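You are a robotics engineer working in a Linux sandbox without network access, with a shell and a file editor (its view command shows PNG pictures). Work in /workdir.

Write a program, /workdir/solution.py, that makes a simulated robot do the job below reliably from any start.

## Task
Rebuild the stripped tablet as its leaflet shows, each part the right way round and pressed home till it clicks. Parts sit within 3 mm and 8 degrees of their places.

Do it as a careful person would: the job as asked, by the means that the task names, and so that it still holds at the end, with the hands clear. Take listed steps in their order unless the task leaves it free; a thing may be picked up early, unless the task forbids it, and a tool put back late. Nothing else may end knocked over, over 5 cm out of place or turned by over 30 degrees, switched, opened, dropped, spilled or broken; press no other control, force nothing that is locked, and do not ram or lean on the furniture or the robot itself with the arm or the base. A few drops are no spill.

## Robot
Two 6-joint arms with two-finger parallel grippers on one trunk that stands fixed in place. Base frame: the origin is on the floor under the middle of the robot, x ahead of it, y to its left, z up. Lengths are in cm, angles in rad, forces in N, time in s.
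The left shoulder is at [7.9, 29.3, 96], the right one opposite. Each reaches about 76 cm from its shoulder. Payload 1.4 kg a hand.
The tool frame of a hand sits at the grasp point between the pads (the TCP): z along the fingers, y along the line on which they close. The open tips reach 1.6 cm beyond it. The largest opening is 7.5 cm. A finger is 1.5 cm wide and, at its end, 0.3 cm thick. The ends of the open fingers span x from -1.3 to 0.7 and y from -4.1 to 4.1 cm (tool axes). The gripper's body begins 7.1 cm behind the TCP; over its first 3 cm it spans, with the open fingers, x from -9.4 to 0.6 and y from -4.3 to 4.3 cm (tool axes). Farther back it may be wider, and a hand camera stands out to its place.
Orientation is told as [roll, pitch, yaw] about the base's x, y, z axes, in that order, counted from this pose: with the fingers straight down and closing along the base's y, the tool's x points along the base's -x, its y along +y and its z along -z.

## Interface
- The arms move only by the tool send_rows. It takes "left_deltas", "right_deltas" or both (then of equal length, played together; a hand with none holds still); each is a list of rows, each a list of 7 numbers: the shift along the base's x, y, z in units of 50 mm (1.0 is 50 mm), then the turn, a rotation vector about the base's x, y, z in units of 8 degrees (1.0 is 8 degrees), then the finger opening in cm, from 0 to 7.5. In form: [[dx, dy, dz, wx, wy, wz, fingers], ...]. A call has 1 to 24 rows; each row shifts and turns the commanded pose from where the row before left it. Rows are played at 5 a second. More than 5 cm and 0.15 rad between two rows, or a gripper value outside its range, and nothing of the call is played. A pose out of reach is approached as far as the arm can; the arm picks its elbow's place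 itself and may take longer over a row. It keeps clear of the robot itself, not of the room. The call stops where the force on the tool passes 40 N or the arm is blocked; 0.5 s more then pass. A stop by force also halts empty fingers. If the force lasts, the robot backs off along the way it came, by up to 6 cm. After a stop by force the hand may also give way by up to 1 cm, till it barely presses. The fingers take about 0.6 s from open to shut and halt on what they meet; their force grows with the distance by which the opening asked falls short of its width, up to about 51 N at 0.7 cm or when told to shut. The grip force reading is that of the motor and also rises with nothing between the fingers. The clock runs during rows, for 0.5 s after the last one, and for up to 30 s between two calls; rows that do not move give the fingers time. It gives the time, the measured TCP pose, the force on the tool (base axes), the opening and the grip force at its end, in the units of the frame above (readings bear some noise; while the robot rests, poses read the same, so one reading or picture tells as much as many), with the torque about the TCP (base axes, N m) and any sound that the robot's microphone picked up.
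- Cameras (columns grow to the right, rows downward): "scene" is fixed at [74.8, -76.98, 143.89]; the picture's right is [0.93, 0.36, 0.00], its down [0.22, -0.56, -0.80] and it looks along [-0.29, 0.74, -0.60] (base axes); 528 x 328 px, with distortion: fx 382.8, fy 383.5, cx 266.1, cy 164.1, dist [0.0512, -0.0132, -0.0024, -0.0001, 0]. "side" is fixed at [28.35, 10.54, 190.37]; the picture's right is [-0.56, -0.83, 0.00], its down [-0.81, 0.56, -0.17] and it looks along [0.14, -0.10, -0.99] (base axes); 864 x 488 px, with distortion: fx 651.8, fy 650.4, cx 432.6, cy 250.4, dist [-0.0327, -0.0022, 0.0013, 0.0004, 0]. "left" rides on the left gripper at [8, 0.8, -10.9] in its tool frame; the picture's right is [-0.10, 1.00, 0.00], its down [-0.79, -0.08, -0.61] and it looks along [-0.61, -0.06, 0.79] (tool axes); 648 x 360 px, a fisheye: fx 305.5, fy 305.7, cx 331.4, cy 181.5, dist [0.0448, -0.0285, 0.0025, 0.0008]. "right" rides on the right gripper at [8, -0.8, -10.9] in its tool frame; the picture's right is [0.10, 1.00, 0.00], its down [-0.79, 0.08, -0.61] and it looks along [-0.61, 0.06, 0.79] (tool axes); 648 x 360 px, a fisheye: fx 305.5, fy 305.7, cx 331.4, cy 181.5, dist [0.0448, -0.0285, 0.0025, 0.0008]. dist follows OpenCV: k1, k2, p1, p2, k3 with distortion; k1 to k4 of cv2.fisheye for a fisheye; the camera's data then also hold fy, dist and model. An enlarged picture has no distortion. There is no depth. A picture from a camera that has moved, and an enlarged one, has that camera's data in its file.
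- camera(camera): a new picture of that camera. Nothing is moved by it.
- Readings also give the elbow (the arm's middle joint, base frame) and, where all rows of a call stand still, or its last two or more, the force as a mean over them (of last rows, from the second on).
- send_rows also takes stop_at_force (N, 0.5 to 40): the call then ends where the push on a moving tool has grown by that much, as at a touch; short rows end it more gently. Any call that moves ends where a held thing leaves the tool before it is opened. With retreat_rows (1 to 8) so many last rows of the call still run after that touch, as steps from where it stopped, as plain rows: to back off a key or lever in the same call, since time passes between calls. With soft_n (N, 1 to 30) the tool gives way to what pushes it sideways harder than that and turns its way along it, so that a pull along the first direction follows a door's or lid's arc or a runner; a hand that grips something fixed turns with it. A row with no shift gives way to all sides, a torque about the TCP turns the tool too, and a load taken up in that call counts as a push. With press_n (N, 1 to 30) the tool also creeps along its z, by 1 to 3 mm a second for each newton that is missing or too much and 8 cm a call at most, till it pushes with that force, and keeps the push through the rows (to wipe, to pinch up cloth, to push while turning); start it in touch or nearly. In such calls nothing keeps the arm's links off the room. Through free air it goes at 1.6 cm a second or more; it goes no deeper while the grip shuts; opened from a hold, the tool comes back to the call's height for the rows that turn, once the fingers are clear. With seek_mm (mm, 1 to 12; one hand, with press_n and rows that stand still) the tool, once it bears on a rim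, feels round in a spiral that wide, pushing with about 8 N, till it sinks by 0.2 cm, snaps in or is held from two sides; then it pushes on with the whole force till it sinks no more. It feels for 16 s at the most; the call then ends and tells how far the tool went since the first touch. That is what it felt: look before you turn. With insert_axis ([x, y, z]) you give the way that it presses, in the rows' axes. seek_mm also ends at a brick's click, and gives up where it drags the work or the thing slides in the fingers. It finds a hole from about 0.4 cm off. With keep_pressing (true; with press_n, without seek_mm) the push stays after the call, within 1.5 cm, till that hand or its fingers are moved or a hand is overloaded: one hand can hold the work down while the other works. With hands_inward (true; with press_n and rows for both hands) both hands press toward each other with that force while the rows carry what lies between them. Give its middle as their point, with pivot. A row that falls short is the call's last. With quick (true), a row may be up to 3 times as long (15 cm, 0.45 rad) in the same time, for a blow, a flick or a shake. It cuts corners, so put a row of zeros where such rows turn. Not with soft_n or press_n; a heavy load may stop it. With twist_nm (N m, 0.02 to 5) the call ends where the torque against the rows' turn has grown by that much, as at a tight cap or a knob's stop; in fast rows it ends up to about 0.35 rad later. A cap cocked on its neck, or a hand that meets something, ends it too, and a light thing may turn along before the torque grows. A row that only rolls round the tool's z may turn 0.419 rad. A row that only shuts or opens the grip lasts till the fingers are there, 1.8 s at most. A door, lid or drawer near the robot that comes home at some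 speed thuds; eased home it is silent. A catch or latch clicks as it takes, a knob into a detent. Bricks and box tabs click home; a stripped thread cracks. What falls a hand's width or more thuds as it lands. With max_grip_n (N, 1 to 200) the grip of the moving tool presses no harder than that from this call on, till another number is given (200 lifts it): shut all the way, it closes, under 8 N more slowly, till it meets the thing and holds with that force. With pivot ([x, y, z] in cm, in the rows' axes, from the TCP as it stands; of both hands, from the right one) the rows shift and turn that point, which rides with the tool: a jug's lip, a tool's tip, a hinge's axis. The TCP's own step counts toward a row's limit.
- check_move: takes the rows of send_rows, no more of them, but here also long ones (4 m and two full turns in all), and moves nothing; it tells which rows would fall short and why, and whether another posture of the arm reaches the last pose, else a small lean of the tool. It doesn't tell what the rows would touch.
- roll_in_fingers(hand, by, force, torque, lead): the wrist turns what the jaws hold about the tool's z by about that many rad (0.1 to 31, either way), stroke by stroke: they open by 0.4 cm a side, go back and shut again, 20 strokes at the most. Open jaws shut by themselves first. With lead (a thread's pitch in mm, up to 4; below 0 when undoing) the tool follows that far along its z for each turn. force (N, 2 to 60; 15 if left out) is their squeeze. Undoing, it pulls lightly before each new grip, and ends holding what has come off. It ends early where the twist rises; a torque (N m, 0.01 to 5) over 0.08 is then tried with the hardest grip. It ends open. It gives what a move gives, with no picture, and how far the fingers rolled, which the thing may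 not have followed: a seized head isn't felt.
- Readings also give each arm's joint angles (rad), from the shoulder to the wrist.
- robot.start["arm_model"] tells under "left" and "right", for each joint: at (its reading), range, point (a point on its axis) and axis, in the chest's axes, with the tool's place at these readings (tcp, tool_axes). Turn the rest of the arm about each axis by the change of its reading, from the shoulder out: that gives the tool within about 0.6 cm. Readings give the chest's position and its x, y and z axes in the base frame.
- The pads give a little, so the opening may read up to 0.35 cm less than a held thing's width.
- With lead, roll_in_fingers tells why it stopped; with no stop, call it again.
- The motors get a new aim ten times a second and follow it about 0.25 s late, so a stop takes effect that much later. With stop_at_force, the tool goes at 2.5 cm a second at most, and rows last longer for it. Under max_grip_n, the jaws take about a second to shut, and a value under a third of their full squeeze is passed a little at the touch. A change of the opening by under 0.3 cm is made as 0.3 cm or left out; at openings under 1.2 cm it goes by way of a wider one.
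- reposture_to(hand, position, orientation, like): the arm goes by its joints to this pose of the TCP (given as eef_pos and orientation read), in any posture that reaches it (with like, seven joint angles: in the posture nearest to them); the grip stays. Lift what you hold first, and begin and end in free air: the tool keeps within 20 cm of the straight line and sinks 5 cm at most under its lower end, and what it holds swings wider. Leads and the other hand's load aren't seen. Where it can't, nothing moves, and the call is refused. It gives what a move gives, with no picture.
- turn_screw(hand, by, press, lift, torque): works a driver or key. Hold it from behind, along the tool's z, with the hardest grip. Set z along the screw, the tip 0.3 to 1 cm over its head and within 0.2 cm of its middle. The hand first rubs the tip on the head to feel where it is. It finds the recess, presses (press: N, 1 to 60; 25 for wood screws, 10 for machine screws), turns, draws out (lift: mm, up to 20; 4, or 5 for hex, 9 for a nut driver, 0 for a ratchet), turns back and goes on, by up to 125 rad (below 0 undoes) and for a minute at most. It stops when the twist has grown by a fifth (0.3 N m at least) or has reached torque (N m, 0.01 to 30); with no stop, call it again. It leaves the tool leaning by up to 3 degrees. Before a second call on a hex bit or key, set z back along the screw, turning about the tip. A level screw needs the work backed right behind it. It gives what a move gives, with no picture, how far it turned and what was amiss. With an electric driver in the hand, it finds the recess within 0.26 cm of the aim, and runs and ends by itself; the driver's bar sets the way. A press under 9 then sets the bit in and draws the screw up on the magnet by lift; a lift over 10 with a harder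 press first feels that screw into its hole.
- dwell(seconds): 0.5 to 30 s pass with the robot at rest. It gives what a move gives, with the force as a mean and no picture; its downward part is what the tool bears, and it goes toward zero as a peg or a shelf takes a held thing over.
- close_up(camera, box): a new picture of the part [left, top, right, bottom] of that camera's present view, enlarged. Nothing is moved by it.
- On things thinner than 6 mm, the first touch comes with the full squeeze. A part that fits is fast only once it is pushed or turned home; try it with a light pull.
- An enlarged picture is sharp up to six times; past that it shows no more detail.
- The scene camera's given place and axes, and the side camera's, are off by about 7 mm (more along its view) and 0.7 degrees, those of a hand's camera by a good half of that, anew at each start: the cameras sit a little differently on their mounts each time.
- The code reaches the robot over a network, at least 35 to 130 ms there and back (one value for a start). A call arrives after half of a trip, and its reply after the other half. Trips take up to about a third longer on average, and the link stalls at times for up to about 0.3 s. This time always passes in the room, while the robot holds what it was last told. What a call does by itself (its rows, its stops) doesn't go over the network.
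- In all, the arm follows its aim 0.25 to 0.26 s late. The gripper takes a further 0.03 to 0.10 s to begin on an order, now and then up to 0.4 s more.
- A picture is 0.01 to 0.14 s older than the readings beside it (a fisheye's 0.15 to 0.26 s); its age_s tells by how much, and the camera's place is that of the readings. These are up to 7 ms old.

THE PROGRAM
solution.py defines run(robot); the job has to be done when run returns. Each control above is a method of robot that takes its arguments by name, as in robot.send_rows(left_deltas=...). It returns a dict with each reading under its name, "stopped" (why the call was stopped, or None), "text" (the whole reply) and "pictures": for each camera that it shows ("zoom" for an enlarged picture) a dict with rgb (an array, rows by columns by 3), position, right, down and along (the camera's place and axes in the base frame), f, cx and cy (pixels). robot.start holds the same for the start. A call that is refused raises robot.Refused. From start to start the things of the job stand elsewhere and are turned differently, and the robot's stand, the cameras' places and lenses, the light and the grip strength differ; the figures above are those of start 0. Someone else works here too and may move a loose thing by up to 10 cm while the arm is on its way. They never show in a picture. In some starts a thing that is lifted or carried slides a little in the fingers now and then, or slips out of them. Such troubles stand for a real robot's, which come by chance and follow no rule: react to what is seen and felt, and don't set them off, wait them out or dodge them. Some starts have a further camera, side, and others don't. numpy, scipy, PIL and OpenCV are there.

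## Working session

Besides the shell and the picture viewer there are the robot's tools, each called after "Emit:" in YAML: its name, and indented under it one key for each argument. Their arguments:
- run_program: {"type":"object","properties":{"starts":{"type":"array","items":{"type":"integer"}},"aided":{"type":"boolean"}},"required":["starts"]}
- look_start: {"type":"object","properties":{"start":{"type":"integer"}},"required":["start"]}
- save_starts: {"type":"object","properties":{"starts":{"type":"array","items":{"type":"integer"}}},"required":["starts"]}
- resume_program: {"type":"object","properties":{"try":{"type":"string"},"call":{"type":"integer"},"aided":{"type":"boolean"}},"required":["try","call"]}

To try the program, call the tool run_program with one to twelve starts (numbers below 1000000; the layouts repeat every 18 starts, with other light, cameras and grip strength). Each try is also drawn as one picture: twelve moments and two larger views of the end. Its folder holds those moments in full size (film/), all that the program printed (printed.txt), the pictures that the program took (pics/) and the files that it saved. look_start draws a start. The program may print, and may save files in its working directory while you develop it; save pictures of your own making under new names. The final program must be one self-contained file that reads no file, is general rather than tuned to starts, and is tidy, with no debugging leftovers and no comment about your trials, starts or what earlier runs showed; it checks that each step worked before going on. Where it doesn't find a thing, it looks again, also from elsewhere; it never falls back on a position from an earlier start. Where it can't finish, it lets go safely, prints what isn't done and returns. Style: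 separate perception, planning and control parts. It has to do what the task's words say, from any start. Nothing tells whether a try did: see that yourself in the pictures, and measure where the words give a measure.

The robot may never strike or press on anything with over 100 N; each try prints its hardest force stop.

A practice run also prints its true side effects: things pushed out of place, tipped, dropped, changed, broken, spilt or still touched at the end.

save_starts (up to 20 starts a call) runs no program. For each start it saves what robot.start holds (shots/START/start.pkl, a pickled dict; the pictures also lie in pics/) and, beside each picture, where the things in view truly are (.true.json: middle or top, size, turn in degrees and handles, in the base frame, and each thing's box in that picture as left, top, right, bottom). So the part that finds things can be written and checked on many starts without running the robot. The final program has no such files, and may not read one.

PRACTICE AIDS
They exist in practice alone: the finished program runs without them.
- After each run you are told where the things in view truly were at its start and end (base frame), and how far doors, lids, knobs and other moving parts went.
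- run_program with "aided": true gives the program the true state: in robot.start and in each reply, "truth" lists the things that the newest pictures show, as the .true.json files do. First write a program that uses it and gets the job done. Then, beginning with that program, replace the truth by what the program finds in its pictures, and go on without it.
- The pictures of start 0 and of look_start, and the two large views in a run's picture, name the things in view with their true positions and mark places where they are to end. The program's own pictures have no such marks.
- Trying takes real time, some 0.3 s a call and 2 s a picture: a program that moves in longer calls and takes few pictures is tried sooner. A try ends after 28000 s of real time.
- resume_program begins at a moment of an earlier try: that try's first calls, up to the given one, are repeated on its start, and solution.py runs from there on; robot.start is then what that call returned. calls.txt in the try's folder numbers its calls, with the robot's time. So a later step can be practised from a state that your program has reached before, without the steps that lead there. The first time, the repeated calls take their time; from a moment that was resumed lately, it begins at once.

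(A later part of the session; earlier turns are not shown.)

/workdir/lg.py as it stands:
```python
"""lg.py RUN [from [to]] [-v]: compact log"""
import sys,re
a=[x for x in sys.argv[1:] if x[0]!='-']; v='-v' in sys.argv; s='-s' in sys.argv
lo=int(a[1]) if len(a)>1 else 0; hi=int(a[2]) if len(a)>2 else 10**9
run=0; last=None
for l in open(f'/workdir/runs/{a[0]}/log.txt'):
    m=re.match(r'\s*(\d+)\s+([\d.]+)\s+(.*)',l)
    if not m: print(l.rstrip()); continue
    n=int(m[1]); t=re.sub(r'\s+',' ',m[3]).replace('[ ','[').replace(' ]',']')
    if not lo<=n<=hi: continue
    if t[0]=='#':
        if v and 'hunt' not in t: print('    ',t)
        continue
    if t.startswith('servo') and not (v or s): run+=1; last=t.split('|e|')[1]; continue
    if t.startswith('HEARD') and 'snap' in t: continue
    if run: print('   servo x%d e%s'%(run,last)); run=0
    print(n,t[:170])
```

View /workdir/runs/042_start135/film.png

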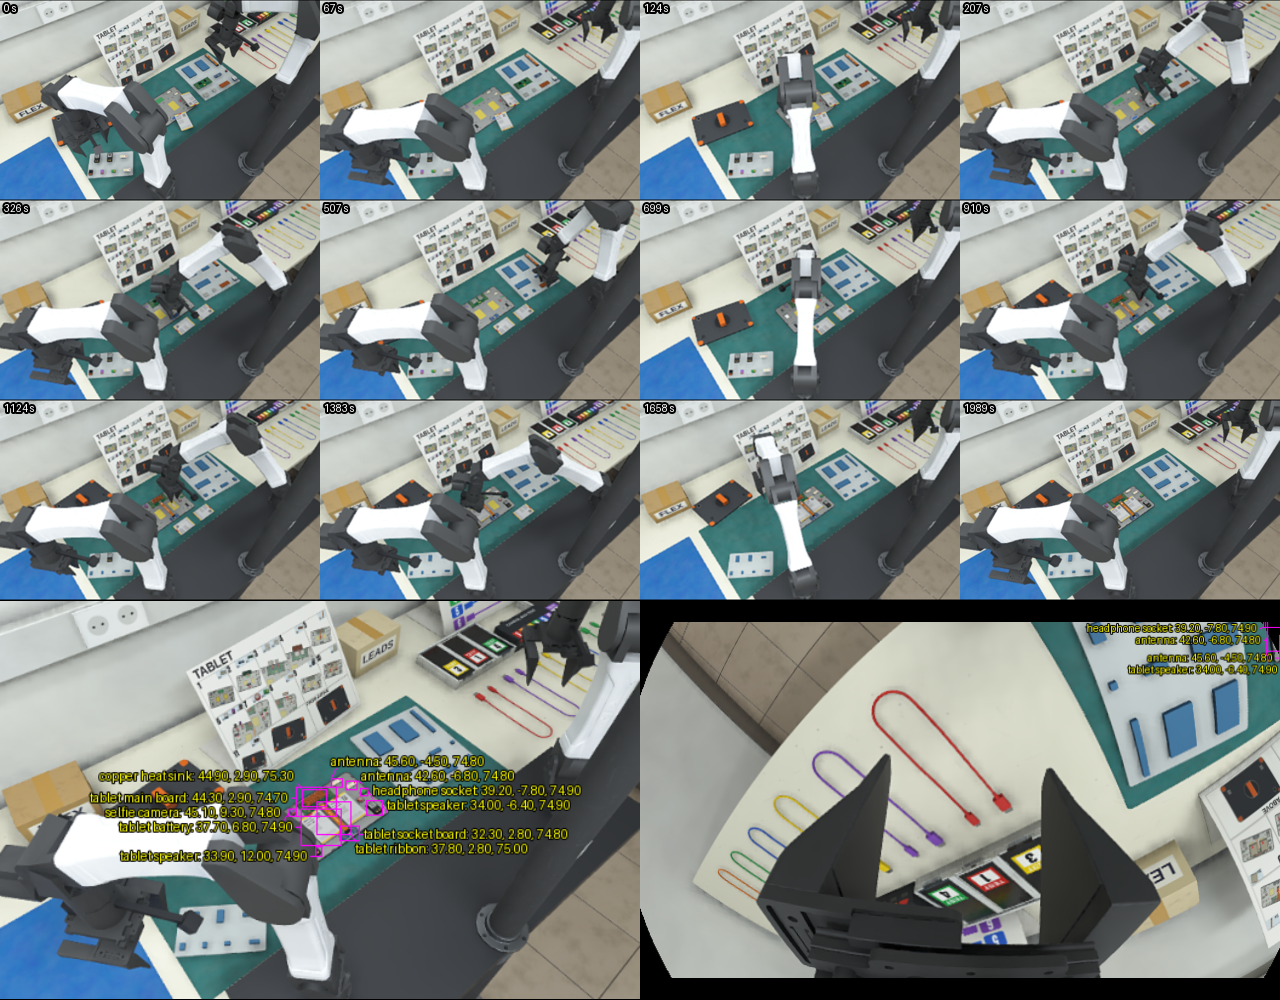

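```bash
cd /workdir && cat src/60_job.py
```

```text
# ============================================================================
# Job
# ============================================================================

SETTLED = 0.11          # a part may be let go when no corner is farther off its seat than this
PRESSABLE = 0.135       # ... and pressed when none is farther off than this, so that it clears the guide walls
STROKES = 12, 18, 24, 30, 36    # the ever firmer pushes that take a part home
ATTEMPTS = 30
MISHAPS = Setback, np.linalg.LinAlgError, cv2.error, ValueError
LOOKOUTS = (30, 99, -5), (39, 103, 20)      # x, z and lean in degrees of a hand that overlooks the table


class Job(Skills):
    """The leaflet's steps, each checked before the next is begun."""

    def __init__(self, robot):
        super().__init__(robot)
        self.robot = robot
        self.cameras = [name for name in ("side", "scene") if name in robot.start["pictures"]]
        self.worker = None      # the hand that handled a part last
        self.oddities = []      # what a search has seen on the shell and the trays, and can't account for
        self.left, self.trouble = list(SEATS), None

    # -- finding things

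    def enlarged(self, camera, overview, centre, radius):
        """A camera's close-up of a place on the mat; None if that is out of its view."""
        square = np.c_[rounded(*centre[:2], 2 * radius, 2 * radius), np.full(4, MAT_TOP + 0.5)]
        uv = np.clip(overview.project(apply(inv(overview.told), square)), 0, overview.shape[::-1])
        if np.ptp(uv, axis=0).min() < 20:
            return None
        view = np.r_[uv.min(0), uv.max(0)].round().astype(int).tolist()
        return self.masked(camera, self.robot.close_up(camera=camera, box=view)["pictures"]["zoom"])

    def masked(self, camera, data):
        """A camera's picture, without the fingers if it rides on a hand."""
        picture = Picture(data)
        for arm in self.arms:
            if arm.side == camera:
                hide_hand(picture, arm.mount, arm.width)
        return picture

    def overviews(self, hands=False):
        """Pictures of the whole table as (camera, picture): the fixed cameras', then the hands' if wanted."""
        for arm in self.arms:
            if not arm.parked:
                self.park(arm)
        for camera in self.cameras:
            yield camera, Picture(self.robot.camera(camera=camera)["pictures"][camera])
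        for arm in self.arms if hands else ():
            for x, z, degrees in LOOKOUTS:
                arm.parked = False
                arm.glide(arm.chain.solve(pose((x, arm.chain.points[0, 1] * 0.6, z), leaning(0, np.radians(degrees)))), 4.0)
                yield arm.side, self.masked(arm.side, self.robot.camera(camera=arm.side)["pictures"][arm.side])
            self.park(arm)

    def locate(self, name):
        """The pose of the shell, a tray or the cover, from the first camera that shows it well."""
        group = [(MODELS[name], np.eye(4))]
        group += [(MODELS[kind], flat(x, y, PEDESTAL)) for kind, x, y in TRAYS.get(name, []) if kind != "battery"]
        height = MAT_TOP + {"shell": SHELL_FLOOR, "cover": 0}.get(name, TRAY_FLOOR)
        yaws = np.radians(np.arange(-180, 180, 5) if name == "cover" else np.arange(-150, -29, 5))
        best = 0.0, None
        for camera, overview in self.overviews(hands=True):
            tilt = 0.03 if camera in self.cameras else 0.08
            for _, T in search(overview, overview.told, group, np.array([50, 8, height]), 48, yaws, 2):
                picture = self.enlarged(camera, overview, T[:3, 3], group[0][0].radius + 3)
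                for flip in (0, np.pi)[:1 + (name == "cover")] if picture else ():
                    guess = inv(picture.told) @ T @ flat(0, 0, 0, flip)
                    result = fit(picture, group, guess, (2, 2, 2, tilt, tilt, 0.1), slack=1.5)
                    TRACE("locate " + name + " " + camera, None, picture, [(m, result.pose @ P) for m, P in group], [], result)  # DEV
                    score = result.score * (name != "cover" or likeness(picture, MODELS[name], result.pose) > 0.25)
                    if score > best[0] and result.count > 100:
                        best = score, levelled(at_height(picture.told @ result.pose, picture.told, height))
                if best[0] > 0.55:
                    return best[1]
        if best[0] < 0.35:
            raise Setback(f"the {name} was not found")
        return best[1]

    def survey(self):
        """Find the shell, the trays, the cover and the batteries."""
        for name in ("shell", *TRAYS):
            self.scene.add_base(name, self.insist(self.locate, name))
        self.scene.add("cover", self.shell, inv(self.shell.pose) @ self.insist(self.locate, "cover"), False)
        self.planner.choose_berth()
        batteries = [self.scene.add("battery", self.shell, np.eye(4), False) for _ in range(2)]
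        for battery in batteries:
            battery.lost = True
        candidates = self.insist(self.scan, batteries[0])
        for arm in self.arms:
            self.insist(self.calibrate, arm)
        for battery in batteries:
            self.confirm(battery, candidates)

    def insist(self, action, *arguments):
        """Do something, again after a setback."""
        for _ in range(2):
            try:
                return action(*arguments)
            except MISHAPS:
                LOG("   SETBACK", __import__("traceback").format_exc()[-200:])  # DEV
                continue
        return action(*arguments)

    def scan(self, thing):
        """Where the fixed cameras' close-ups show things like a lost one, the likeliest first."""
        found = []
        for camera, overview in self.overviews():
            for x, y in itertools.product((-42, -14, 14, 42), (-6, 16)):
                centre = apply(self.scene.mat, (x, y, 0))
                picture = self.enlarged(camera, overview, centre, 20)
                found += self.scene.hunt(picture, picture.told, thing, centre, 16, False) if picture else []
        return distinct(found, 4.5)[:5]

    def calibrate(self, arm):
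        """Find where the arm's camera sits relative to its fingertips, and the shell relative to both."""
        pictures, side = [], np.sign(arm.chain.points[0, 1])
        for x, y in ((-5, -4), (-8, -1), (-3, 0), (-6, 2), (0, -4), (-9, -4)):
            vantage = self.planner.vantage(apply(self.shell.pose, (x * side, y, 0)), self.shell, 22, [arm])
            self.go(arm, vantage[1], self.shell, OPEN)
            pictures.append(arm.picture())
            mount = find_fingertips(pictures, arm.mount, arm.width) if len(pictures) > 2 else None
            if mount is not None:
                LOG("   mount", arm.side, mount[:3, 3] - arm.mount[:3, 3])  # DEV
                arm.mount = mount
                break
        else:
            raise Setback(f"the {arm.side} hand's camera does not show its fingertips")
        if not self.view(arm, self.shell, 7.0)[1]:
            if not self.look_at(self.shell.pose[:3, 3], self.shell, 32, WIDE_VIEW, arms=[arm])[2]:
                raise Setback("the shell does not show to the hand")

    def look_for(self, thing, place, distance, reach, **choice):
        """Look for a lost thing round a place with a hand's camera. Returns the best find's quality and pose.
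        A find doesn't count where the thing has been missed again and again."""
        anchor, point = self.scene.nearest_anchor(place), np.r_[place[:2, 3], MAT_TOP + 0.5]
        try:
            view = WIDE_VIEW if thing.model.radius > 4 else CLOSE_VIEW
            arm, picture, grounded = self.look_at(point, anchor, distance, view, **choice)
        except Setback:
            return 0.0, None
        if grounded:
            self.oddities.append(self.scene.oddity(picture, arm.camera(anchor), anchor))
            LOG("   oddity %.3f" % self.oddities[-1][0], self.oddities[-1][1][:3, 3])  # DEV
        for quality, T in self.scene.hunt(picture, arm.camera(anchor), thing, point, reach):
            if sum(apart(T, haunt) < 3 for haunt in thing.haunts[1:]) < 3:
                return quality, T
        return 0.0, None

    def confirm(self, thing, candidates, reach=5.0, **choice):
        """Take a close look at likely places of a lost thing, till one of them holds it.
        One that seems to stand on edge is looked in the face, to tell its top from its underside."""
        distance = 20 + 0.6 * thing.model.radius
        while candidates:
            quality, T = self.look_for(thing, candidates.pop(0), distance, reach, **choice)
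            if quality > 0.5 and abs(T[2, 2]) < 0.85:
                second = self.look_for(thing, T, distance, 2.0, normal=T[:3, 2])
                quality, T = second if second[0] > 0.58 else (quality, T)
            if quality > 0.58:
                LOG("   found", thing.kind, "%.2f" % quality, T[:3, 3], "yaw %.0f tilt %.0f" % (np.degrees(yaw_of(T)), np.degrees(tilt_of(T))))  # DEV
                thing.rest(self.scene.nearest_anchor(T), T, False)
                return True
        return False

    def find(self, thing):
        """Look for a lost thing where it was and round there, then over the whole mat. False if it isn't found."""
        def sweep(places, distance):
            for place in places:
                _, T = self.look_for(thing, place, distance, 10.0)
                if T is not None and self.confirm(thing, [T]):
                    return True
            return False

        def probe():
            places = distinct([oddity for oddity in self.oddities if oddity[0] > 0.04], 2.5)[:3]
            return any(self.confirm(thing, [place], 2.5, normal=0.3 * turn((0, 0, angle))[:, 0])
                       for place in places for angle in np.radians((0, 45, -45, 90)))

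        thing.haunts.append(thing.pose)
        self.oddities.clear()
        centres = distinct(list(enumerate(thing.haunts[:1] + thing.haunts[-1:])), 5.0)
        near = [T @ flat(0, 0, 0, angle) @ flat(radius, 0) for T in map(levelled, centres)
                for radius, angle in ((0, 0), *((9, k * np.pi / 3) for k in range(6)))]
        mat = [self.scene.mat @ flat(x, y) for x in range(-48, 49, 12) for y in (-12, -1, 10, 21)]
        mat.sort(key=lambda T: apart(T, thing.haunts[0]))
        if sweep(near, 26) or probe() or self.confirm(thing, self.scan(thing)) or sweep(mat, 26):
            return True
        del thing.haunts[1:]
        return sweep(near, 21) or probe()

    # -- the steps

    def carry(self, thing, goal, allowed, aside=False):
        """Take a thing one leg of its way to the goal."""
        if thing.toppled:
            return self.put_down(thing) if thing.holder else self.right(thing)
        held = thing.holder and Hold(0, thing.holder, Grip(0, inv(thing.local), thing.holder.width + 0.15), None, None)
        starts = [held] if held else self.planner.holds(thing, thing.pose, thing.anchor, True)
        effort = min((start.cost + start.grip.cost for start in starts), default=np.inf)
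        if effort > 4.5:
            cost, shift = self.planner.haul(thing)
            LOG("   haul %.1f against %.1f" % (cost, effort), shift)  # DEV
            if cost + 1.5 + 3 * thing.shifts < effort:
                return self.drag(thing, shift)
        route = self.planner.route(thing, goal, starts, aside)
        if held and not route:
            return self.put_down(thing)
        if not route:
            nearer = min(self.arms, key=lambda arm: self.planner.stretch(goal[:3, 3], [arm]))
            shift = self.planner.haul(thing, [nearer])[1]
            if shift is not None and thing.shifts < 5:
                return self.drag(thing, shift)
            thing.lost = True
            raise Setback(f"the {thing.kind} is out of reach")
        start, end, anchor, final = route
        LOG("   route", start.arm.side, "cost %.1f + %.1f" % (start.cost, end.cost), "pitch %.0f" % np.degrees(tilt_of(start.grip.hand @ pose(rot=DOWN))), "at", start.grip.hand[:3, 3], "w %.1f open %.1f" % (start.grip.width, end.opening), start.opening, "final" if final else unstep(inv(self.shell.pose) @ end.pose), "tilt %.2f" % tilt_of(end.pose))  # DEV
        if not held:
            self.pick(start, thing)
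            now = self.planner.hold(start.arm, thing, start.grip._replace(hand=inv(thing.local)), end.pose, anchor, False)
            if now is None or now.cost > end.cost + 2:
                return      # it sits otherwise in the fingers than was planned for
        self.worker = self.place(end, thing, anchor, allowed if final else 0.4 + 0.08 * thing.model.radius, final and thing.kind == "cover")

    def right(self, thing):
        """Take one step towards setting a toppled part upright."""
        def effort(plan):
            return plan[0].cost if plan else np.inf

        plan, bearable = self.planner.righting(thing, True), 6 + 4 * thing.shifts
        if effort(plan) > bearable:
            plan = min(plan, self.planner.righting(thing, False), key=effort)
            shift = self.planner.haul(thing)[1] if effort(plan) > bearable + 3 else None
            thing.shifts += shift is None
            if shift is not None:
                return self.drag(thing, shift)
        if plan is None:
            raise Setback(f"the {thing.kind} has toppled out of reach")
        LOG("   righting", plan[0].arm.side, "cost %.1f" % plan[0].cost, "tilt %.0f ->" % np.degrees(tilt_of(thing.pose)), "%.0f" % np.degrees(tilt_of(plan[1] @ inv(plan[0].grip.hand))), "hand tilt %.0f -> %.0f" % tuple(np.degrees(tilt_of(H @ pose(rot=DOWN))) for H in (thing.pose @ plan[0].grip.hand, plan[1])), "w %.1f at" % plan[0].grip.width, plan[1][:3, 3])  # DEV
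        self.turn_back(thing, *plan)

    def put_down(self, thing):
        """Lay a held thing down right where it is."""
        arm, anchor = thing.holder, thing.anchor
        T = lifted(thing.pose, -self.scene.clearance(thing, thing.pose))
        with contextlib.suppress(Setback):
            arm.glide(arm.belief.joints(lifted(T, 0.5) @ inv(thing.local), anchor))
            arm.sink(0.9, True)
        arm.fingers(arm.width + 1.2)
        thing.rest(anchor, T, False)
        arm.sink(-2.0)

    def in_the_way(self, thing):
        """Whether a loose thing lies on the shell, on its berth or on top of another part."""
        if self.planner.on_berth(thing.model, thing.pose):
            return True
        others = [t for t in self.scene.lying([thing]) if t.kind not in TRAYS and t.kind != "battery"]
        skip = [t for t in self.scene.things if t not in others or t.pose[2, 3] > thing.pose[2, 3] - 0.1 and t.kind != "shell"]
        return self.scene.under(thing.model, thing.pose, skip, 0.3).max() > MAT_TOP

    def persist(self, thing, action, attempts=ATTEMPTS):
        """Repeat an action on a thing till it says that it is done, getting over setbacks."""
        self.planner.snags.clear()
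        for _ in range(attempts):
            self.errand = None
            try:
                self.follow_creep()
                if thing.holder:
                    self.check_grip(thing.holder, thing)
                if thing.lost and not self.find(thing):
                    self.trouble = f"the {thing.kind} was not found"
                    return False
                if action():
                    return True
            except MISHAPS as setback:
                LOG("   SETBACK", setback if isinstance(setback, Setback) else __import__("traceback").format_exc())  # DEV
                self.trouble = str(setback)
                self.planner.snags += [self.errand] if self.errand else []
        return False

    def clear_batteries(self):
        """Move batteries that are in the way onto the mat."""
        goal = self.shell.pose @ flat(0, -1.2)
        for battery in [t for t in self.scene.things if t.kind == "battery" and not t.fixed]:
            def clear():
                if battery.holder or self.in_the_way(battery):
                    return self.carry(battery, goal, 0.6, aside=True)
                return True

            LOG("== clear battery", battery.pose[:3, 3])  # DEV
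            self.persist(battery, clear)

    def move_shell(self, goal, top, y):
        """Slide the shell to a goal in short strokes, by a fingertip on the thing that is on top:
        at y on its middle line or, if the shell slews, towards the end that lags."""
        def look(arm, limit=2.5):
            self.view(arm, self.shell, 10.0, limit=limit)

        def step_on():
            shift = (goal[:3, 3] - self.shell.pose[:3, 3]) * (1, 1, 0)
            distance, slew = np.linalg.norm(shift), yaw_of(inv(goal) @ self.shell.pose)
            LOG("   shell at", unstep(inv(self.scene.mat) @ self.shell.pose))  # DEV
            if distance < min(4.0, 2 + 6 * abs(slew)):
                return True
            x = -6.0 * np.sign(slew * shift @ goal[:3, 1]) * (abs(slew) > 0.12)
            arm, went = self.slide(top, [[(x, y)], [(0, y)]], shift * min(1, 5 / distance), 10, look)
            self.scene.move_anchor(self.shell, pose(went) @ self.shell.pose, 1.5)
            look(arm, 0.0)

        self.persist(top, step_on, 7)

    def home(self, seat):
        """A seat's pose, as the shell and the main board now lie."""
        frame = self.shell.pose
        if seat.kind in ON_MAIN_BOARD:
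            frame = self.scene.first("main board").pose @ inv(flat(*SEATS[0].at))
        return frame @ flat(*seat.at)

    def fit_part(self, seat):
        """Bring a part to its seat and press it home. False if that failed."""
        spare = [t for t in self.scene.things if t.kind == seat.kind and not t.fixed]
        thing = min(spare, key=lambda t: apart(t.pose, self.home(seat)) + 100 * t.lost)
        slack = 1.5 if seat.kind in ("heat sink", "ribbon", "cover") else 1.0
        spots, leniency = HANDLING[seat.kind].spots, 1.0
        tried = []      # for each press since the part was laid down, whether it clicked
        self.ear.forget()

        def step_on():
            nonlocal leniency
            if self.ear.strays and not thing.holder:
                return self.refasten(thing)
            home = self.home(seat)
            off = np.inf if thing.holder or thing.toppled else misfit(thing.model, thing.pose, home) / slack
            if self.ear.latched and off < 0.45:
                return self.check_seated(thing, seat)
            exhausted = len(tried) > len(spots) + any(tried)
            if self.ear.clicks and exhausted and not any(tried[1:]) and off < SETTLED:
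                self.refasten(thing)    # it clicked before and goes no deeper, so it was another part that popped
                return self.check_seated(thing, seat)
            if exhausted or off > (SETTLED if tried else PRESSABLE * leniency):
                leniency = min(leniency + 0.2 * (off < 0.5 and not tried), 1.8)
                tried.clear()
                self.ear.latched = False
                return self.carry(thing, lifted(home, PROUD), SETTLED * slack)
            thing.firm, clicks = True, self.ear.clicks
            self.worker = self.press(thing, spots[len(tried) % len(spots)], STROKES[:4 + bool(tried)], self.worker)
            tried.append(self.ear.clicks > clicks)
            if not self.ear.latched:
                self.look_over(thing)

        CHECKPOINT(self, "== fit " + seat.kind)  # DEV
        self.trouble = "it did not click home"
        return self.persist(thing, step_on)

    def refasten(self, thing):
        """Something has popped loose while a part was handled: press its neighbours till one clicks."""
        def gap(other):
            beyond = np.abs(apply(inv(other.pose) @ thing.pose, thing.model.points)[:, :2]) - other.model.size[:2] / 2
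            return np.linalg.norm(np.maximum(beyond, 0), axis=1).min()

        def bare(other):
            return self.scene.ground(other.pose[None, :3, 3])[0] < other.pose[2, 3] + other.model.high[2] + 0.02

        neighbours = [t for t in self.scene.things if t.fixed and gap(t) < 2.5 and bare(t)]
        clicks = self.ear.clicks
        for other in sorted(neighbours, key=gap)[:3]:
            self.ear.latched = False
            LOG("   refasten", other.kind)  # DEV
            self.press(other, HANDLING[other.kind].spots[0], STROKES[:4], self.worker)
            if self.ear.latched:
                break
        self.ear.forget()
        self.ear.clicks = clicks

    def look_over(self, thing, sure=False):
        """See how a part lies after it has been pressed. Returns how well it showed."""
        if thing.kind == "cover":
            thing.firm = False
            return self.watch(self.worker, thing)
        return self.observe(self.worker, thing, sure=sure)

    def check_seated(self, thing, seat):
        """After a click, see that the part lies in its seat; if in doubt, look again from above."""
        home = self.home(seat)
        thing.rest(self.shell, home, True)
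        thing.fixed = self.look_over(thing, True) > 0.6 and misfit(thing.model, thing.pose, home) < 0.3
        if not thing.fixed and thing.kind != "cover":
            thing.rest(self.shell, home, True)
            self.worker = self.look_at(home[:3, 3], self.shell, 19)[0]
            if self.look_over(thing) < 0.75 and misfit(thing.model, thing.pose, home) < 0.6:
                thing.rest(self.shell, home, True)
        home = self.home(seat)
        LOG("   DONE", seat.kind, REPORT(self, thing, home))  # DEV
        thing.fixed = misfit(thing.model, thing.pose, home) < 0.3
        if thing.fixed:
            thing.rest(self.shell, levelled(home @ step(0.6 * unstep(inv(home) @ thing.pose)), home[2, 3]), True)
        self.ear.latched = False
        return thing.fixed

    def finish(self):
        """Let go of everything and take the hands clear."""
        for arm in self.arms:
            try:
                for thing in [t for t in self.scene.things if t.holder is arm]:
                    self.put_down(thing)
                if not arm.parked:
                    self.park(arm)
            except Setback as setback:
                print(f"The {arm.side} hand could not be taken clear: {setback}.")

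    def run(self):
        try:
            if not self.scene.things:
                self.survey()
            CHECKPOINT(self, "surveyed")  # DEV
            self.clear_batteries()
            self.move_shell(self.planner.berth, self.scene.bases["shell"], -3)
            while self.left and self.fit_part(self.left[0]):
                del self.left[0]
            if not self.left and apart(self.shell.pose, self.scene.mat) > 3:
                self.move_shell(self.scene.mat, self.scene.first("cover"), 0)
        except MISHAPS as setback:
            self.trouble = str(setback)
        finally:
            self.finish()
        if self.left:
            print(f"Not done ({self.trouble}): {', '.join(seat.kind for seat in self.left)}.")
        else:
            print("Done: every part has clicked home.")


def run(robot):
    Job(robot).run()
```

```bash
cd /workdir && python lg.py 042_start135 1116 1185 -v | head -120; cat show.py
```

```text
     #334 sight 0.88 2059
     #334 measure battery 0.93 464
1116 DONE battery [0.005 0.022 0. 0. 0. -0.003] 
1116 CHECKPOINT 1116 == fit cover pics 353 real 2224s cpu 251s
1116 route left cost 0.0 + 0.1 pitch 10 at [-0. -0.4 1.9] w 2.4 open 3.4 4.359999999999999 final tilt 0.00
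     #335 sight 0.00 0
     #335 measure cover 0.05 34
     #335 measure cover 0.04 28
1119 SETBACK the cover is not where it was
     #336 sight 0.00 0
     #337 sight 0.67 341
1125 oddity 0.010 [42.237 10.152 74.95]
     #338 sight 0.00 0
     #339 sight 0.00 0
     #340 sight 0.00 0
     #341 sight 0.89 94
     #342 sight 0.95 178
1140 oddity 0.183 [34.402 36.04 75.05]
     #343 sight 0.95 491
1143 oddity 0.137 [24.885 34.022 75.05]
     #344 sight 0.88 491
1146 oddity 0.174 [24.742 33.817 75.05]
     #345 sight 0.93 482
1149 oddity 0.144 [25.085 34.309 75.05]
     #346 sight 0.98 475
1153 oddity 0.135 [30.553 31.835 75.05]
     #354 sight 0.00 0
     #355 sight 0.92 150
1179 oddity 0.166 [37.288 40.001 75.05]
     #356 sight 0.00 0
     #357 sight 0.73 305
1185 oddity 0.011 [39.649 14.908 74.95]
from vt import *
import sys
def loadtr(run,n):
    fh=open(f'{run}/tr/{n:04d}.pkl','rb'); d=pickle.load(fh); fits=[]
    while True:
        try: fits.append(pickle.load(fh))
        except EOFError: break
    T=d['told']; p=Picture(dict(rgb=cv2.imdecode(d['jpg'],1),f=d['f'][0],fy=d['f'][1],cx=d['c'][0],cy=d['c'][1],model=d['lens'],dist=d['dist'],position=T[:3,3],right=T[:3,0],down=T[:3,1],along=T[:3,2]))
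    if d['mount'] is not None: hide_hand(p,d['mount'],d['width'])
    return p,d,fits
B=lambda g:[(MODELS[k],T) for k,T in g]
def draw(run,n,crop=None,up=1,plain=False):
    p,d,fits=loadtr(run,n); im=cv2.resize(p.rgb.astype(np.uint8),None,fx=up,fy=up,interpolation=cv2.INTER_CUBIC)
    for tag,g,c,s in ([] if plain else fits):
        e=find_edges(p,B(g),B(c),1,4) if g else None
        if e is None: continue
        uv=p.project(e.points); hit=((abs(e.places-(uv*e.normals).sum(1)[:,None])<1.5)&(e.strength>0)).any(1)
        for (u,v),h in zip(((uv+.5)*up-.5).round().astype(int),hit): im[v:v+2-h,u:u+2-h]=((0,255,0) if tag=='sight' else (0,255,255)) if h else (255,0,255)
    if crop: im=im[crop[1]*up:crop[3]*up,crop[0]*up:crop[2]*up].copy()
    cv2.putText(im,f'#{n}',(3,14),0,.5,(255,255,0)); return im
if __name__=='__main__':
    run='runs/'+sys.argv[1]; mode=sys.argv[2]
    crop,up,cols,w={'f':(None,1,3,500),'F':(None,1,3,None),'c':((214,310,454,550),2,4,None),'m':((164,260,504,600),1,5,None)}[mode[0]]
    ims=[draw(run,int(n),crop,up,mode.endswith('p')) for n in sys.argv[3:]]
    mont(ims,min(cols,len(ims)),'v/a.png',w)
```

```bash
cd /workdir && python show.py 042_start135 f 335 336 337 338 339 340 341 342 343 347 348 349 350 351 352 353 354 355 && cat src/25_scene.py
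```

```text
def spread(model):
    """The search's pixels per cm and step of yaw that suit a model's size."""
    density = np.clip(12 / np.sqrt(model.radius), 2.0, 12.0)
    return density, 2.2 / (model.radius * density)


def misfit(model, A, B):
    """How far a model's corners lie from each other at two poses, along B's x or y at the most."""
    return np.abs(apply(inv(B) @ A, model.corners) - model.corners)[:, :2].max()


def alike(kind, T, reference):
    """Of the poses in which a part looks as at T, the one that is turned least from a reference."""
    period = SYMMETRY.get(kind, 2 * np.pi)
    return T @ flat(0, 0, 0, period * np.round(yaw_of(inv(T) @ reference) / period))


def distinct(found, spacing):
    """The poses of some (score, pose) pairs, the best first, but for those next to a better one."""
    poses = []
    for _, T in sorted(found, key=lambda item: -item[0]):
        poses += [T] if all(apart(T, U) > spacing for U in poses) else []
    return poses


def telling(picture, kind):
    """What a part is fitted to. The heat sink's fins would match one another, so only its outline counts."""
    return picture.stencil(COPPER) if kind == "heat sink" else picture


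def attitudes(kind):
    """The ways, other than level and upright, in which a part may come to lie, as turns about its middle."""
    model, turns = MODELS[kind], [(0, np.pi, 0)]
    for angle in np.arange(0, SYMMETRY.get(kind, 2 * np.pi) - 0.001, np.pi / 2):
        axis = np.array([np.cos(angle), np.sin(angle), 0])
        narrow = np.abs(axis[1::-1]) @ model.size[:2] < 3.7
        turns += [axis * np.radians(degrees) for degrees in ((45, 90, 140) if narrow else (12,))]
    return [pose(rot=turn(spin)) @ pose(-model.middle) for spin in turns]


class Thing:
    """A model at a pose in an anchor's frame; while a hand holds it, in that hand's frame."""

    def __init__(self, kind, anchor, local=np.eye(4), firm=True):
        self.kind, self.model = kind, MODELS[kind]
        self.anchor, self.local, self.holder = anchor, local, None
        self.grasped = None     # its pose in the hand when it was taken, or after it last slid
        self.width = None       # the fingers' opening when it was taken
        self.firm = firm        # it lies level at a known height
        self.fixed = False      # it has clicked home
        self.lost = False       # it has to be looked for, starting where it was
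        self.doubts = 0         # how many pictures running have shown it the other way round
        self.shifts = 0         # how often it has been moved to make it easier to take
        self.haunts = []        # the poses at which it has been missed since it was last held

    @property
    def pose(self):
        return (self.holder.hand(self.anchor) if self.holder else self.anchor.pose) @ self.local

    @property
    def riding(self):
        """Whether it lies firmly on the shell or the tray that carries its anchor."""
        return self.firm and not self.holder and self.local[2, 3] > -0.1

    @property
    def toppled(self):
        return tilt_of(self.pose) > 0.6

    @property
    def top(self):
        return apply(self.pose, self.model.skin)[:, 2].max()

    def rest(self, anchor, T, firm):
        self.anchor, self.local, self.holder = anchor, inv(anchor.pose) @ T, None
        self.firm, self.lost = firm, False


class Scene:
    """Everything found so far, kept up to date from the hands' pictures."""

    def __init__(self):
        self.things, self.bases = [], {}
        self.mat = None         # the shell's pose as it was found

    def add(self, *arguments):
        self.things.append(Thing(*arguments))
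        return self.things[-1]

    def add_base(self, name, T):
        """The shell, or a tray with the parts that belong on its pedestals."""
        self.bases[name] = self.add(name, Anchor(T))
        if name == "shell":
            self.mat = T
        for kind, x, y in TRAYS.get(name, []):
            if kind != "battery":
                self.add(kind, self.bases[name].anchor, flat(x, y, PEDESTAL))

    def move_anchor(self, anchor, T, doubt):
        """The shell or a tray has been moved with what rides on it; what lies beside it stays."""
        T = levelled(T, anchor.pose[2, 3])
        for thing in self.things:
            if thing.anchor is anchor and not thing.riding and not thing.holder:
                thing.local = inv(T) @ thing.pose
        anchor.pose = T
        anchor.jolt(doubt)

    def first(self, kind):
        return next(thing for thing in self.things if thing.kind == kind)

    def nearest_anchor(self, T):
        def distance(base):
            return np.linalg.norm(np.maximum(np.abs((inv(base.pose) @ T)[:2, 3]) - base.model.size[:2] / 2, 0))
        return min(self.bases.values(), key=distance).anchor

    def lying(self, skip=()):
        return [t for t in self.things if not t.holder and not t.lost and t not in skip]

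    def off_mat(self, points, margin=0):
        return (np.abs(apply(inv(self.mat), points)[:, :2] - MAT_MIDDLE) - margin > MAT_HALF).any(1)

    def ground(self, points, skip=(), overhead=True):
        """The height of whatever is topmost at each point, with or without what juts out overhead."""
        heights = MAT_TOP - MAT_THICKNESS * self.off_mat(points)
        for thing in self.lying(skip):
            T = thing.pose
            if np.linalg.norm(points[:, :2] - T[:2, 3], axis=1).min() < thing.model.radius + 0.5:
                local = apply(inv(T), points)
                tops = points[:, 2] + thing.model.height(local) - local[:, 2]
                heights = np.maximum(heights, tops * (overhead | (local[:, 2] > -0.25) | (thing.model.level < 0)))
        return heights

    def under(self, model, T, skip=(), margin=0.0):
        """The ground's heights over a model's footprint, widened by a margin."""
        x, y = (np.linspace(-half, half, int(half / 0.2) + 3) for half in model.size[:2] / 2 + margin)
        return self.ground(apply(T, np.stack(np.broadcast_arrays(x[:, None], y, 0), -1).reshape(-1, 3)), skip)

    def ceiling(self, points, margin):
        """The top of the tallest thing that comes within a margin of each point, as seen from above."""
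        heights = np.full(len(points), MAT_TOP)
        for thing in self.lying():
            frame = inv(levelled(thing.pose))
            outline, local = apply(frame @ thing.pose, thing.model.skin)[:, :2], apply(frame, points)[:, :2]
            near = ((local > outline.min(0) - margin) & (local < outline.max(0) + margin)).all(1)
            heights[near] = np.maximum(heights[near], thing.top)
        return heights

    def clearance(self, thing, T):
        """How high over the ground a thing would be at a pose. What only touches its flanks doesn't count."""
        points = apply(T, thing.model.skin)
        inward = (apply(T, thing.model.middle) - points) * (1, 1, 0)
        drawn = points + inward * np.minimum(1, 0.2 / (np.linalg.norm(inward, axis=1, keepdims=True) + 1e-9))
        return (points[:, 2] - self.ground(drawn, [thing], False)).min()

    def unrest(self, thing, T):
        """How far a thing's middle would sink if it tipped a little from a pose."""
        middle = pose(apply(T, thing.model.middle))
        tips = [middle @ pose(rot=turn(angle * np.array([np.cos(way), np.sin(way), 0]))) @ inv(middle) @ T
                for angle in (0.25, 0.6) for way in yaw_of(T) + np.arange(4) * np.pi / 2]
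        return max(0, max(self.clearance(thing, U) for U in tips) - self.clearance(thing, T))

    def settle(self, thing, T, camera, span):
        """A pose moved along a camera's line of sight, by up to `span` in height, till the thing touches the ground."""
        rises = np.arange(-span, span, 0.1)
        gaps = np.array([self.clearance(thing, at_height(T, camera, T[2, 3] + rise)) for rise in rises])
        best = np.argmin(np.maximum(np.abs(gaps), 0.05) + 0.03 * np.abs(rises))
        return at_height(T, camera, T[2, 3] + rises[best] - np.clip(gaps[best], -0.1, 0.1))

    def balanced(self, thing, T):
        """Whether the ground bears a level thing on all sides of its middle."""
        reach = 0.12 * thing.model.size[:2]
        under = self.ground(apply(T, np.c_[rounded(0, 0, *2 * reach), np.zeros(4)]), [thing])
        return under.min() > T[2, 3] - 0.04

    # -- looking

    def bodies(self, arm, camera, skip):
        """The known things but those to skip, in the camera's frame."""
        return [(t.model, inv(arm.mount) @ t.local if t.holder is arm else inv(camera) @ t.pose)
                for t in self.things if not t.lost and t not in skip]

    def sight(self, arm, picture, anchor, skip, reach):
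        """Where a picture shows the hand to be, as (pose, covariance), by the things that ride
        on an anchor. They are searched for within `reach` if need be. None if they don't show."""
        members = [t for t in self.lying(skip) if t.anchor is anchor and t.riding]
        if not members:
            return None
        believed, doubt = arm.hand(anchor), arm.belief.doubt(arm.q, anchor)
        camera, pivot = believed @ arm.mount, flat(*believed[:3, 3])
        group = [(t.model, inv(pivot) @ t.pose) for t in members]
        held = [t for t in self.things if t.holder is arm]
        context = [(t.model, inv(arm.mount) @ t.local) for t in held]
        riders = [(m, inv(pivot) @ camera @ T) for m, T in self.bodies(arm, camera, members + held)]

        def match(guess, sigma, slack, start=None):
            return fit(picture, group, guess, sigma, context, slack, start, riders)

        def guesses():
            yield inv(camera) @ pivot
            yaws = yaw_of(anchor.pose) + np.linspace(-0.32, 0.32, 9)
            for rise in (0, 1.2, -1.2, 2.4, -2.4)[:(reach > 0) * (5 if doubt[2] > 0.4 else 1)]:
                centre = anchor.pose[:3, 3] + (0, 0, rise)
                for _, T in search(picture, camera, [(t.model, t.local) for t in members], centre, reach, yaws, 3, count=2):
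                    yield inv(camera) @ T @ inv(anchor.pose) @ pivot

        best = match(inv(camera) @ pivot, 2 * doubt, 0.1 if doubt[:3].max() < 0.15 else 0.5)
        if best.score < 0.8 and doubt[:3].max() < 0.15:
            best = max(best, match(inv(camera) @ pivot, 2 * doubt, 0.5), key=lambda r: r.score)
        if best.score < 0.75 and (best.count > 200 * best.score or doubt[0] > 0.8):
            loose = np.maximum(3 * doubt, (2, 2, 0.3, 0.015, 0.015, 0.1))
            for guess in guesses():
                result = match(guess, loose, 0.3, match(guess, loose, 1.4).pose)
                if result.score > max(0.55, best.score + 0.08) and result.count > max(250, best.count):
                    best = result
                if best.score > 0.62:
                    break
        TRACE("sight", arm, picture, [(m, best.pose @ P) for m, P in group], context + [(m, best.pose @ P) for m, P in riders], best)  # DEV
        if best.score < 0.55 or best.count < 100 or best.score * best.count < 95:
            return None
        return pivot @ inv(best.pose) @ inv(arm.mount), 4 * best.covariance + np.diag(np.repeat([0.005, 0.0005], 3) ** 2)

    def measure(self, arm, picture, thing, expected, sigma, slack):
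        """Fit a thing that is expected at a pose in its anchor's frame, or in the hand that
        holds it. The result's pose is in that same frame."""
        camera = arm.camera(thing.anchor)
        frame = inv(arm.mount) if thing.holder is arm else inv(camera) @ thing.anchor.pose
        context = self.bodies(arm, camera, [thing])
        pivot = expected if thing.holder else levelled(expected)
        result = fit(telling(picture, thing.kind), [(thing.model, inv(pivot) @ expected)], frame @ pivot, sigma, context, slack)
        T = result.pose @ inv(pivot) @ expected
        TRACE("measure " + thing.kind, arm, picture, [(thing.model, T)], context, result)  # DEV
        quality = result.score * min(1.0, result.count / 25, 4 * likeness(picture, thing.model, T))
        return result._replace(pose=alike(thing.kind, inv(frame) @ T, expected), score=quality)

    def track(self, arm, picture, thing, grounded):
        """Fit a lying thing near where it was. `grounded` tells that the picture also shows where
        the ground is. Returns the fit's quality, its pose in the anchor's frame and whether it is firm."""
        def attempt(local, firm, height, tilt, reaches=((0.35, 0.1), (1.2, 0.3))):
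            best = None
            for slack, spin in reaches:
                result = self.measure(arm, picture, thing, local, (slack, slack, height, tilt, tilt, spin), slack)
                best = result if best is None or result.score > best.score else best
                if best.score > 0.7:
                    break
            return best.score, levelled(best.pose, local[2, 3]) if firm else best.pose, firm

        if grounded and thing.firm:
            return attempt(thing.local, True, 0.03, 0.006)
        score, local, _ = attempt(thing.local, False, 0.3, 0.06)
        if not grounded or thing.kind == "cover":
            return score, local, thing.firm
        frame, camera = thing.anchor.pose, arm.camera(thing.anchor)
        resting = inv(frame) @ self.settle(thing, frame @ local, camera, 0.8)
        options = [(0, (score, local, False)), (0.06, attempt(resting, False, 0.05, 0.06, [(0.2, 0.1)]))]
        if tilt_of(local) < 0.3:
            T = self.settle(thing, frame @ levelled(local), camera, 0.8)
            if self.balanced(thing, T):
                options.append((0.1, attempt(inv(frame) @ T, True, 0.03, 0.006, [(0.3, 0.1)])))
        return max(options, key=lambda option: option[0] + option[1][0])[1]

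    def oddity(self, picture, camera, anchor):
        """The place on the shell or a tray where a picture shows most that nothing known accounts for,
        as (how much, pose)."""
        base = next(base for base in self.bases.values() if base.anchor is anchor)
        strange = strange_edges(picture, [(t.model, inv(camera) @ t.pose) for t in [base] + self.lying([base])])
        x, y = (np.arange(-half, half, 0.05) for half in base.model.size[:2] / 2)
        points = apply(base.pose, np.stack(np.broadcast_arrays(x[:, None], y, 0.4), -1))
        uv = picture.project(apply(inv(camera), points))
        density = cv2.GaussianBlur(sample(strange.astype(np.float32), uv) * picture.shows(uv), (0, 0), 12)
        return density.max(), pose(points.reshape(-1, 3)[density.argmax()])

    def hunt(self, picture, camera, thing, centre, reach, toppled=True):
        """Where a lost thing may be within reach of a place, the likeliest first, as (quality, pose).
        If it doesn't show level, it is looked for leaning and in the ways in which it may have toppled."""
        model, period = thing.model, SYMMETRY.get(thing.kind, 2 * np.pi)
        density, stride = spread(model)
        known = outlines(picture, [(t.model, inv(camera) @ t.pose) for t in self.lying()])
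        shapes = telling(picture, thing.kind)

        def roughs(attitude, period, count):
            yaws = np.linspace(0, period, int(period / stride) + 1, endpoint=False)
            middle = np.r_[centre[:2], MAT_TOP + 0.8]
            return [(score, T @ attitude) for score, T in
                    search(picture, camera, [(model, attitude)], middle, reach, yaws, density, count, False, known)]

        def judge(rough, tilt, flips):
            guess = inv(camera) @ self.settle(thing, rough, camera, 1.6)
            about = pose(apply(guess, model.middle), camera[:3, :3].T)
            fits = [(fit(shapes, [(model, P)], about, (1, 1, 0.2, tilt, tilt, 0.2), slack=2 / density), P)
                    for P in (inv(about) @ guess @ flat(0, 0, 0, flip) for flip in flips)]
            result, P = max(fits, key=lambda item: item[0].evidence)
            seen = result.pose @ P
            uv = picture.project(apply(seen, model.points[~model.lower])).astype(int)
            shown = picture.shows(uv)
            novelty = 1 - known[tuple(uv[shown].T[::-1])].sum() / len(uv)
            T = camera @ seen
            quality = result.score ** (1 + (facing(model, seen)[0] is not model)) * likeness(picture, model, seen) ** 0.3
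            quality *= 1 - min(0.5, 2 * clutter(picture, model, seen))
            quality *= np.prod(np.minimum(1, (result.count / 40, 0.55 + novelty, 1.5 * shown.mean())))
            if abs(unit(seen[:3, 3]) @ seen[:3, 2]) + model.size[2] / model.size[:2].min() < 0.4:
                quality = min(quality, 0.54)    # seen edge on, it can't be told from any other line
            TRACE("hunt %s q=%.2f" % (thing.kind, quality), None, picture, [(model, seen)], [], result) if quality > 0.2 else 0  # DEV
            if any(apart(t.pose, T) < max(1.2, 0.6 * model.radius) and t.kind == thing.kind for t in self.lying()) or self.off_mat(T[None, :3, 3], 7):
                quality = 0.0
            weight = result.evidence ** 0.3 * (1 + 0.1 * (T[:3, 2] @ thing.pose[:3, 2] > 0.85))
            if toppled and quality > 0.4:
                weight *= 1 - min(0.25, self.unrest(thing, self.settle(thing, T, camera, 0.5)))
            return quality, weight, alike(thing.kind, T, thing.pose)

        flips = (0, np.pi)[:1 + (period > 4)]
        found = [judge(T, 0.07, flips) for _, T in roughs(pose(-model.middle), period, 8)]
        if thing.kind != "cover" and all(quality < 0.8 for quality, _, _ in found):
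            others = [item for attitude in attitudes(thing.kind) if toppled or tilt_of(attitude) < 0.6
                      for item in roughs(attitude, 2 * np.pi, 3)]
            found += [judge(T, 0.2, flips) for _, T in sorted(others, key=lambda item: -item[0])[:16 if toppled else 6]]
        found.sort(key=lambda item: -item[0] * item[1])
        return [(quality, T) for quality, _, T in found if quality > 0.4]
```

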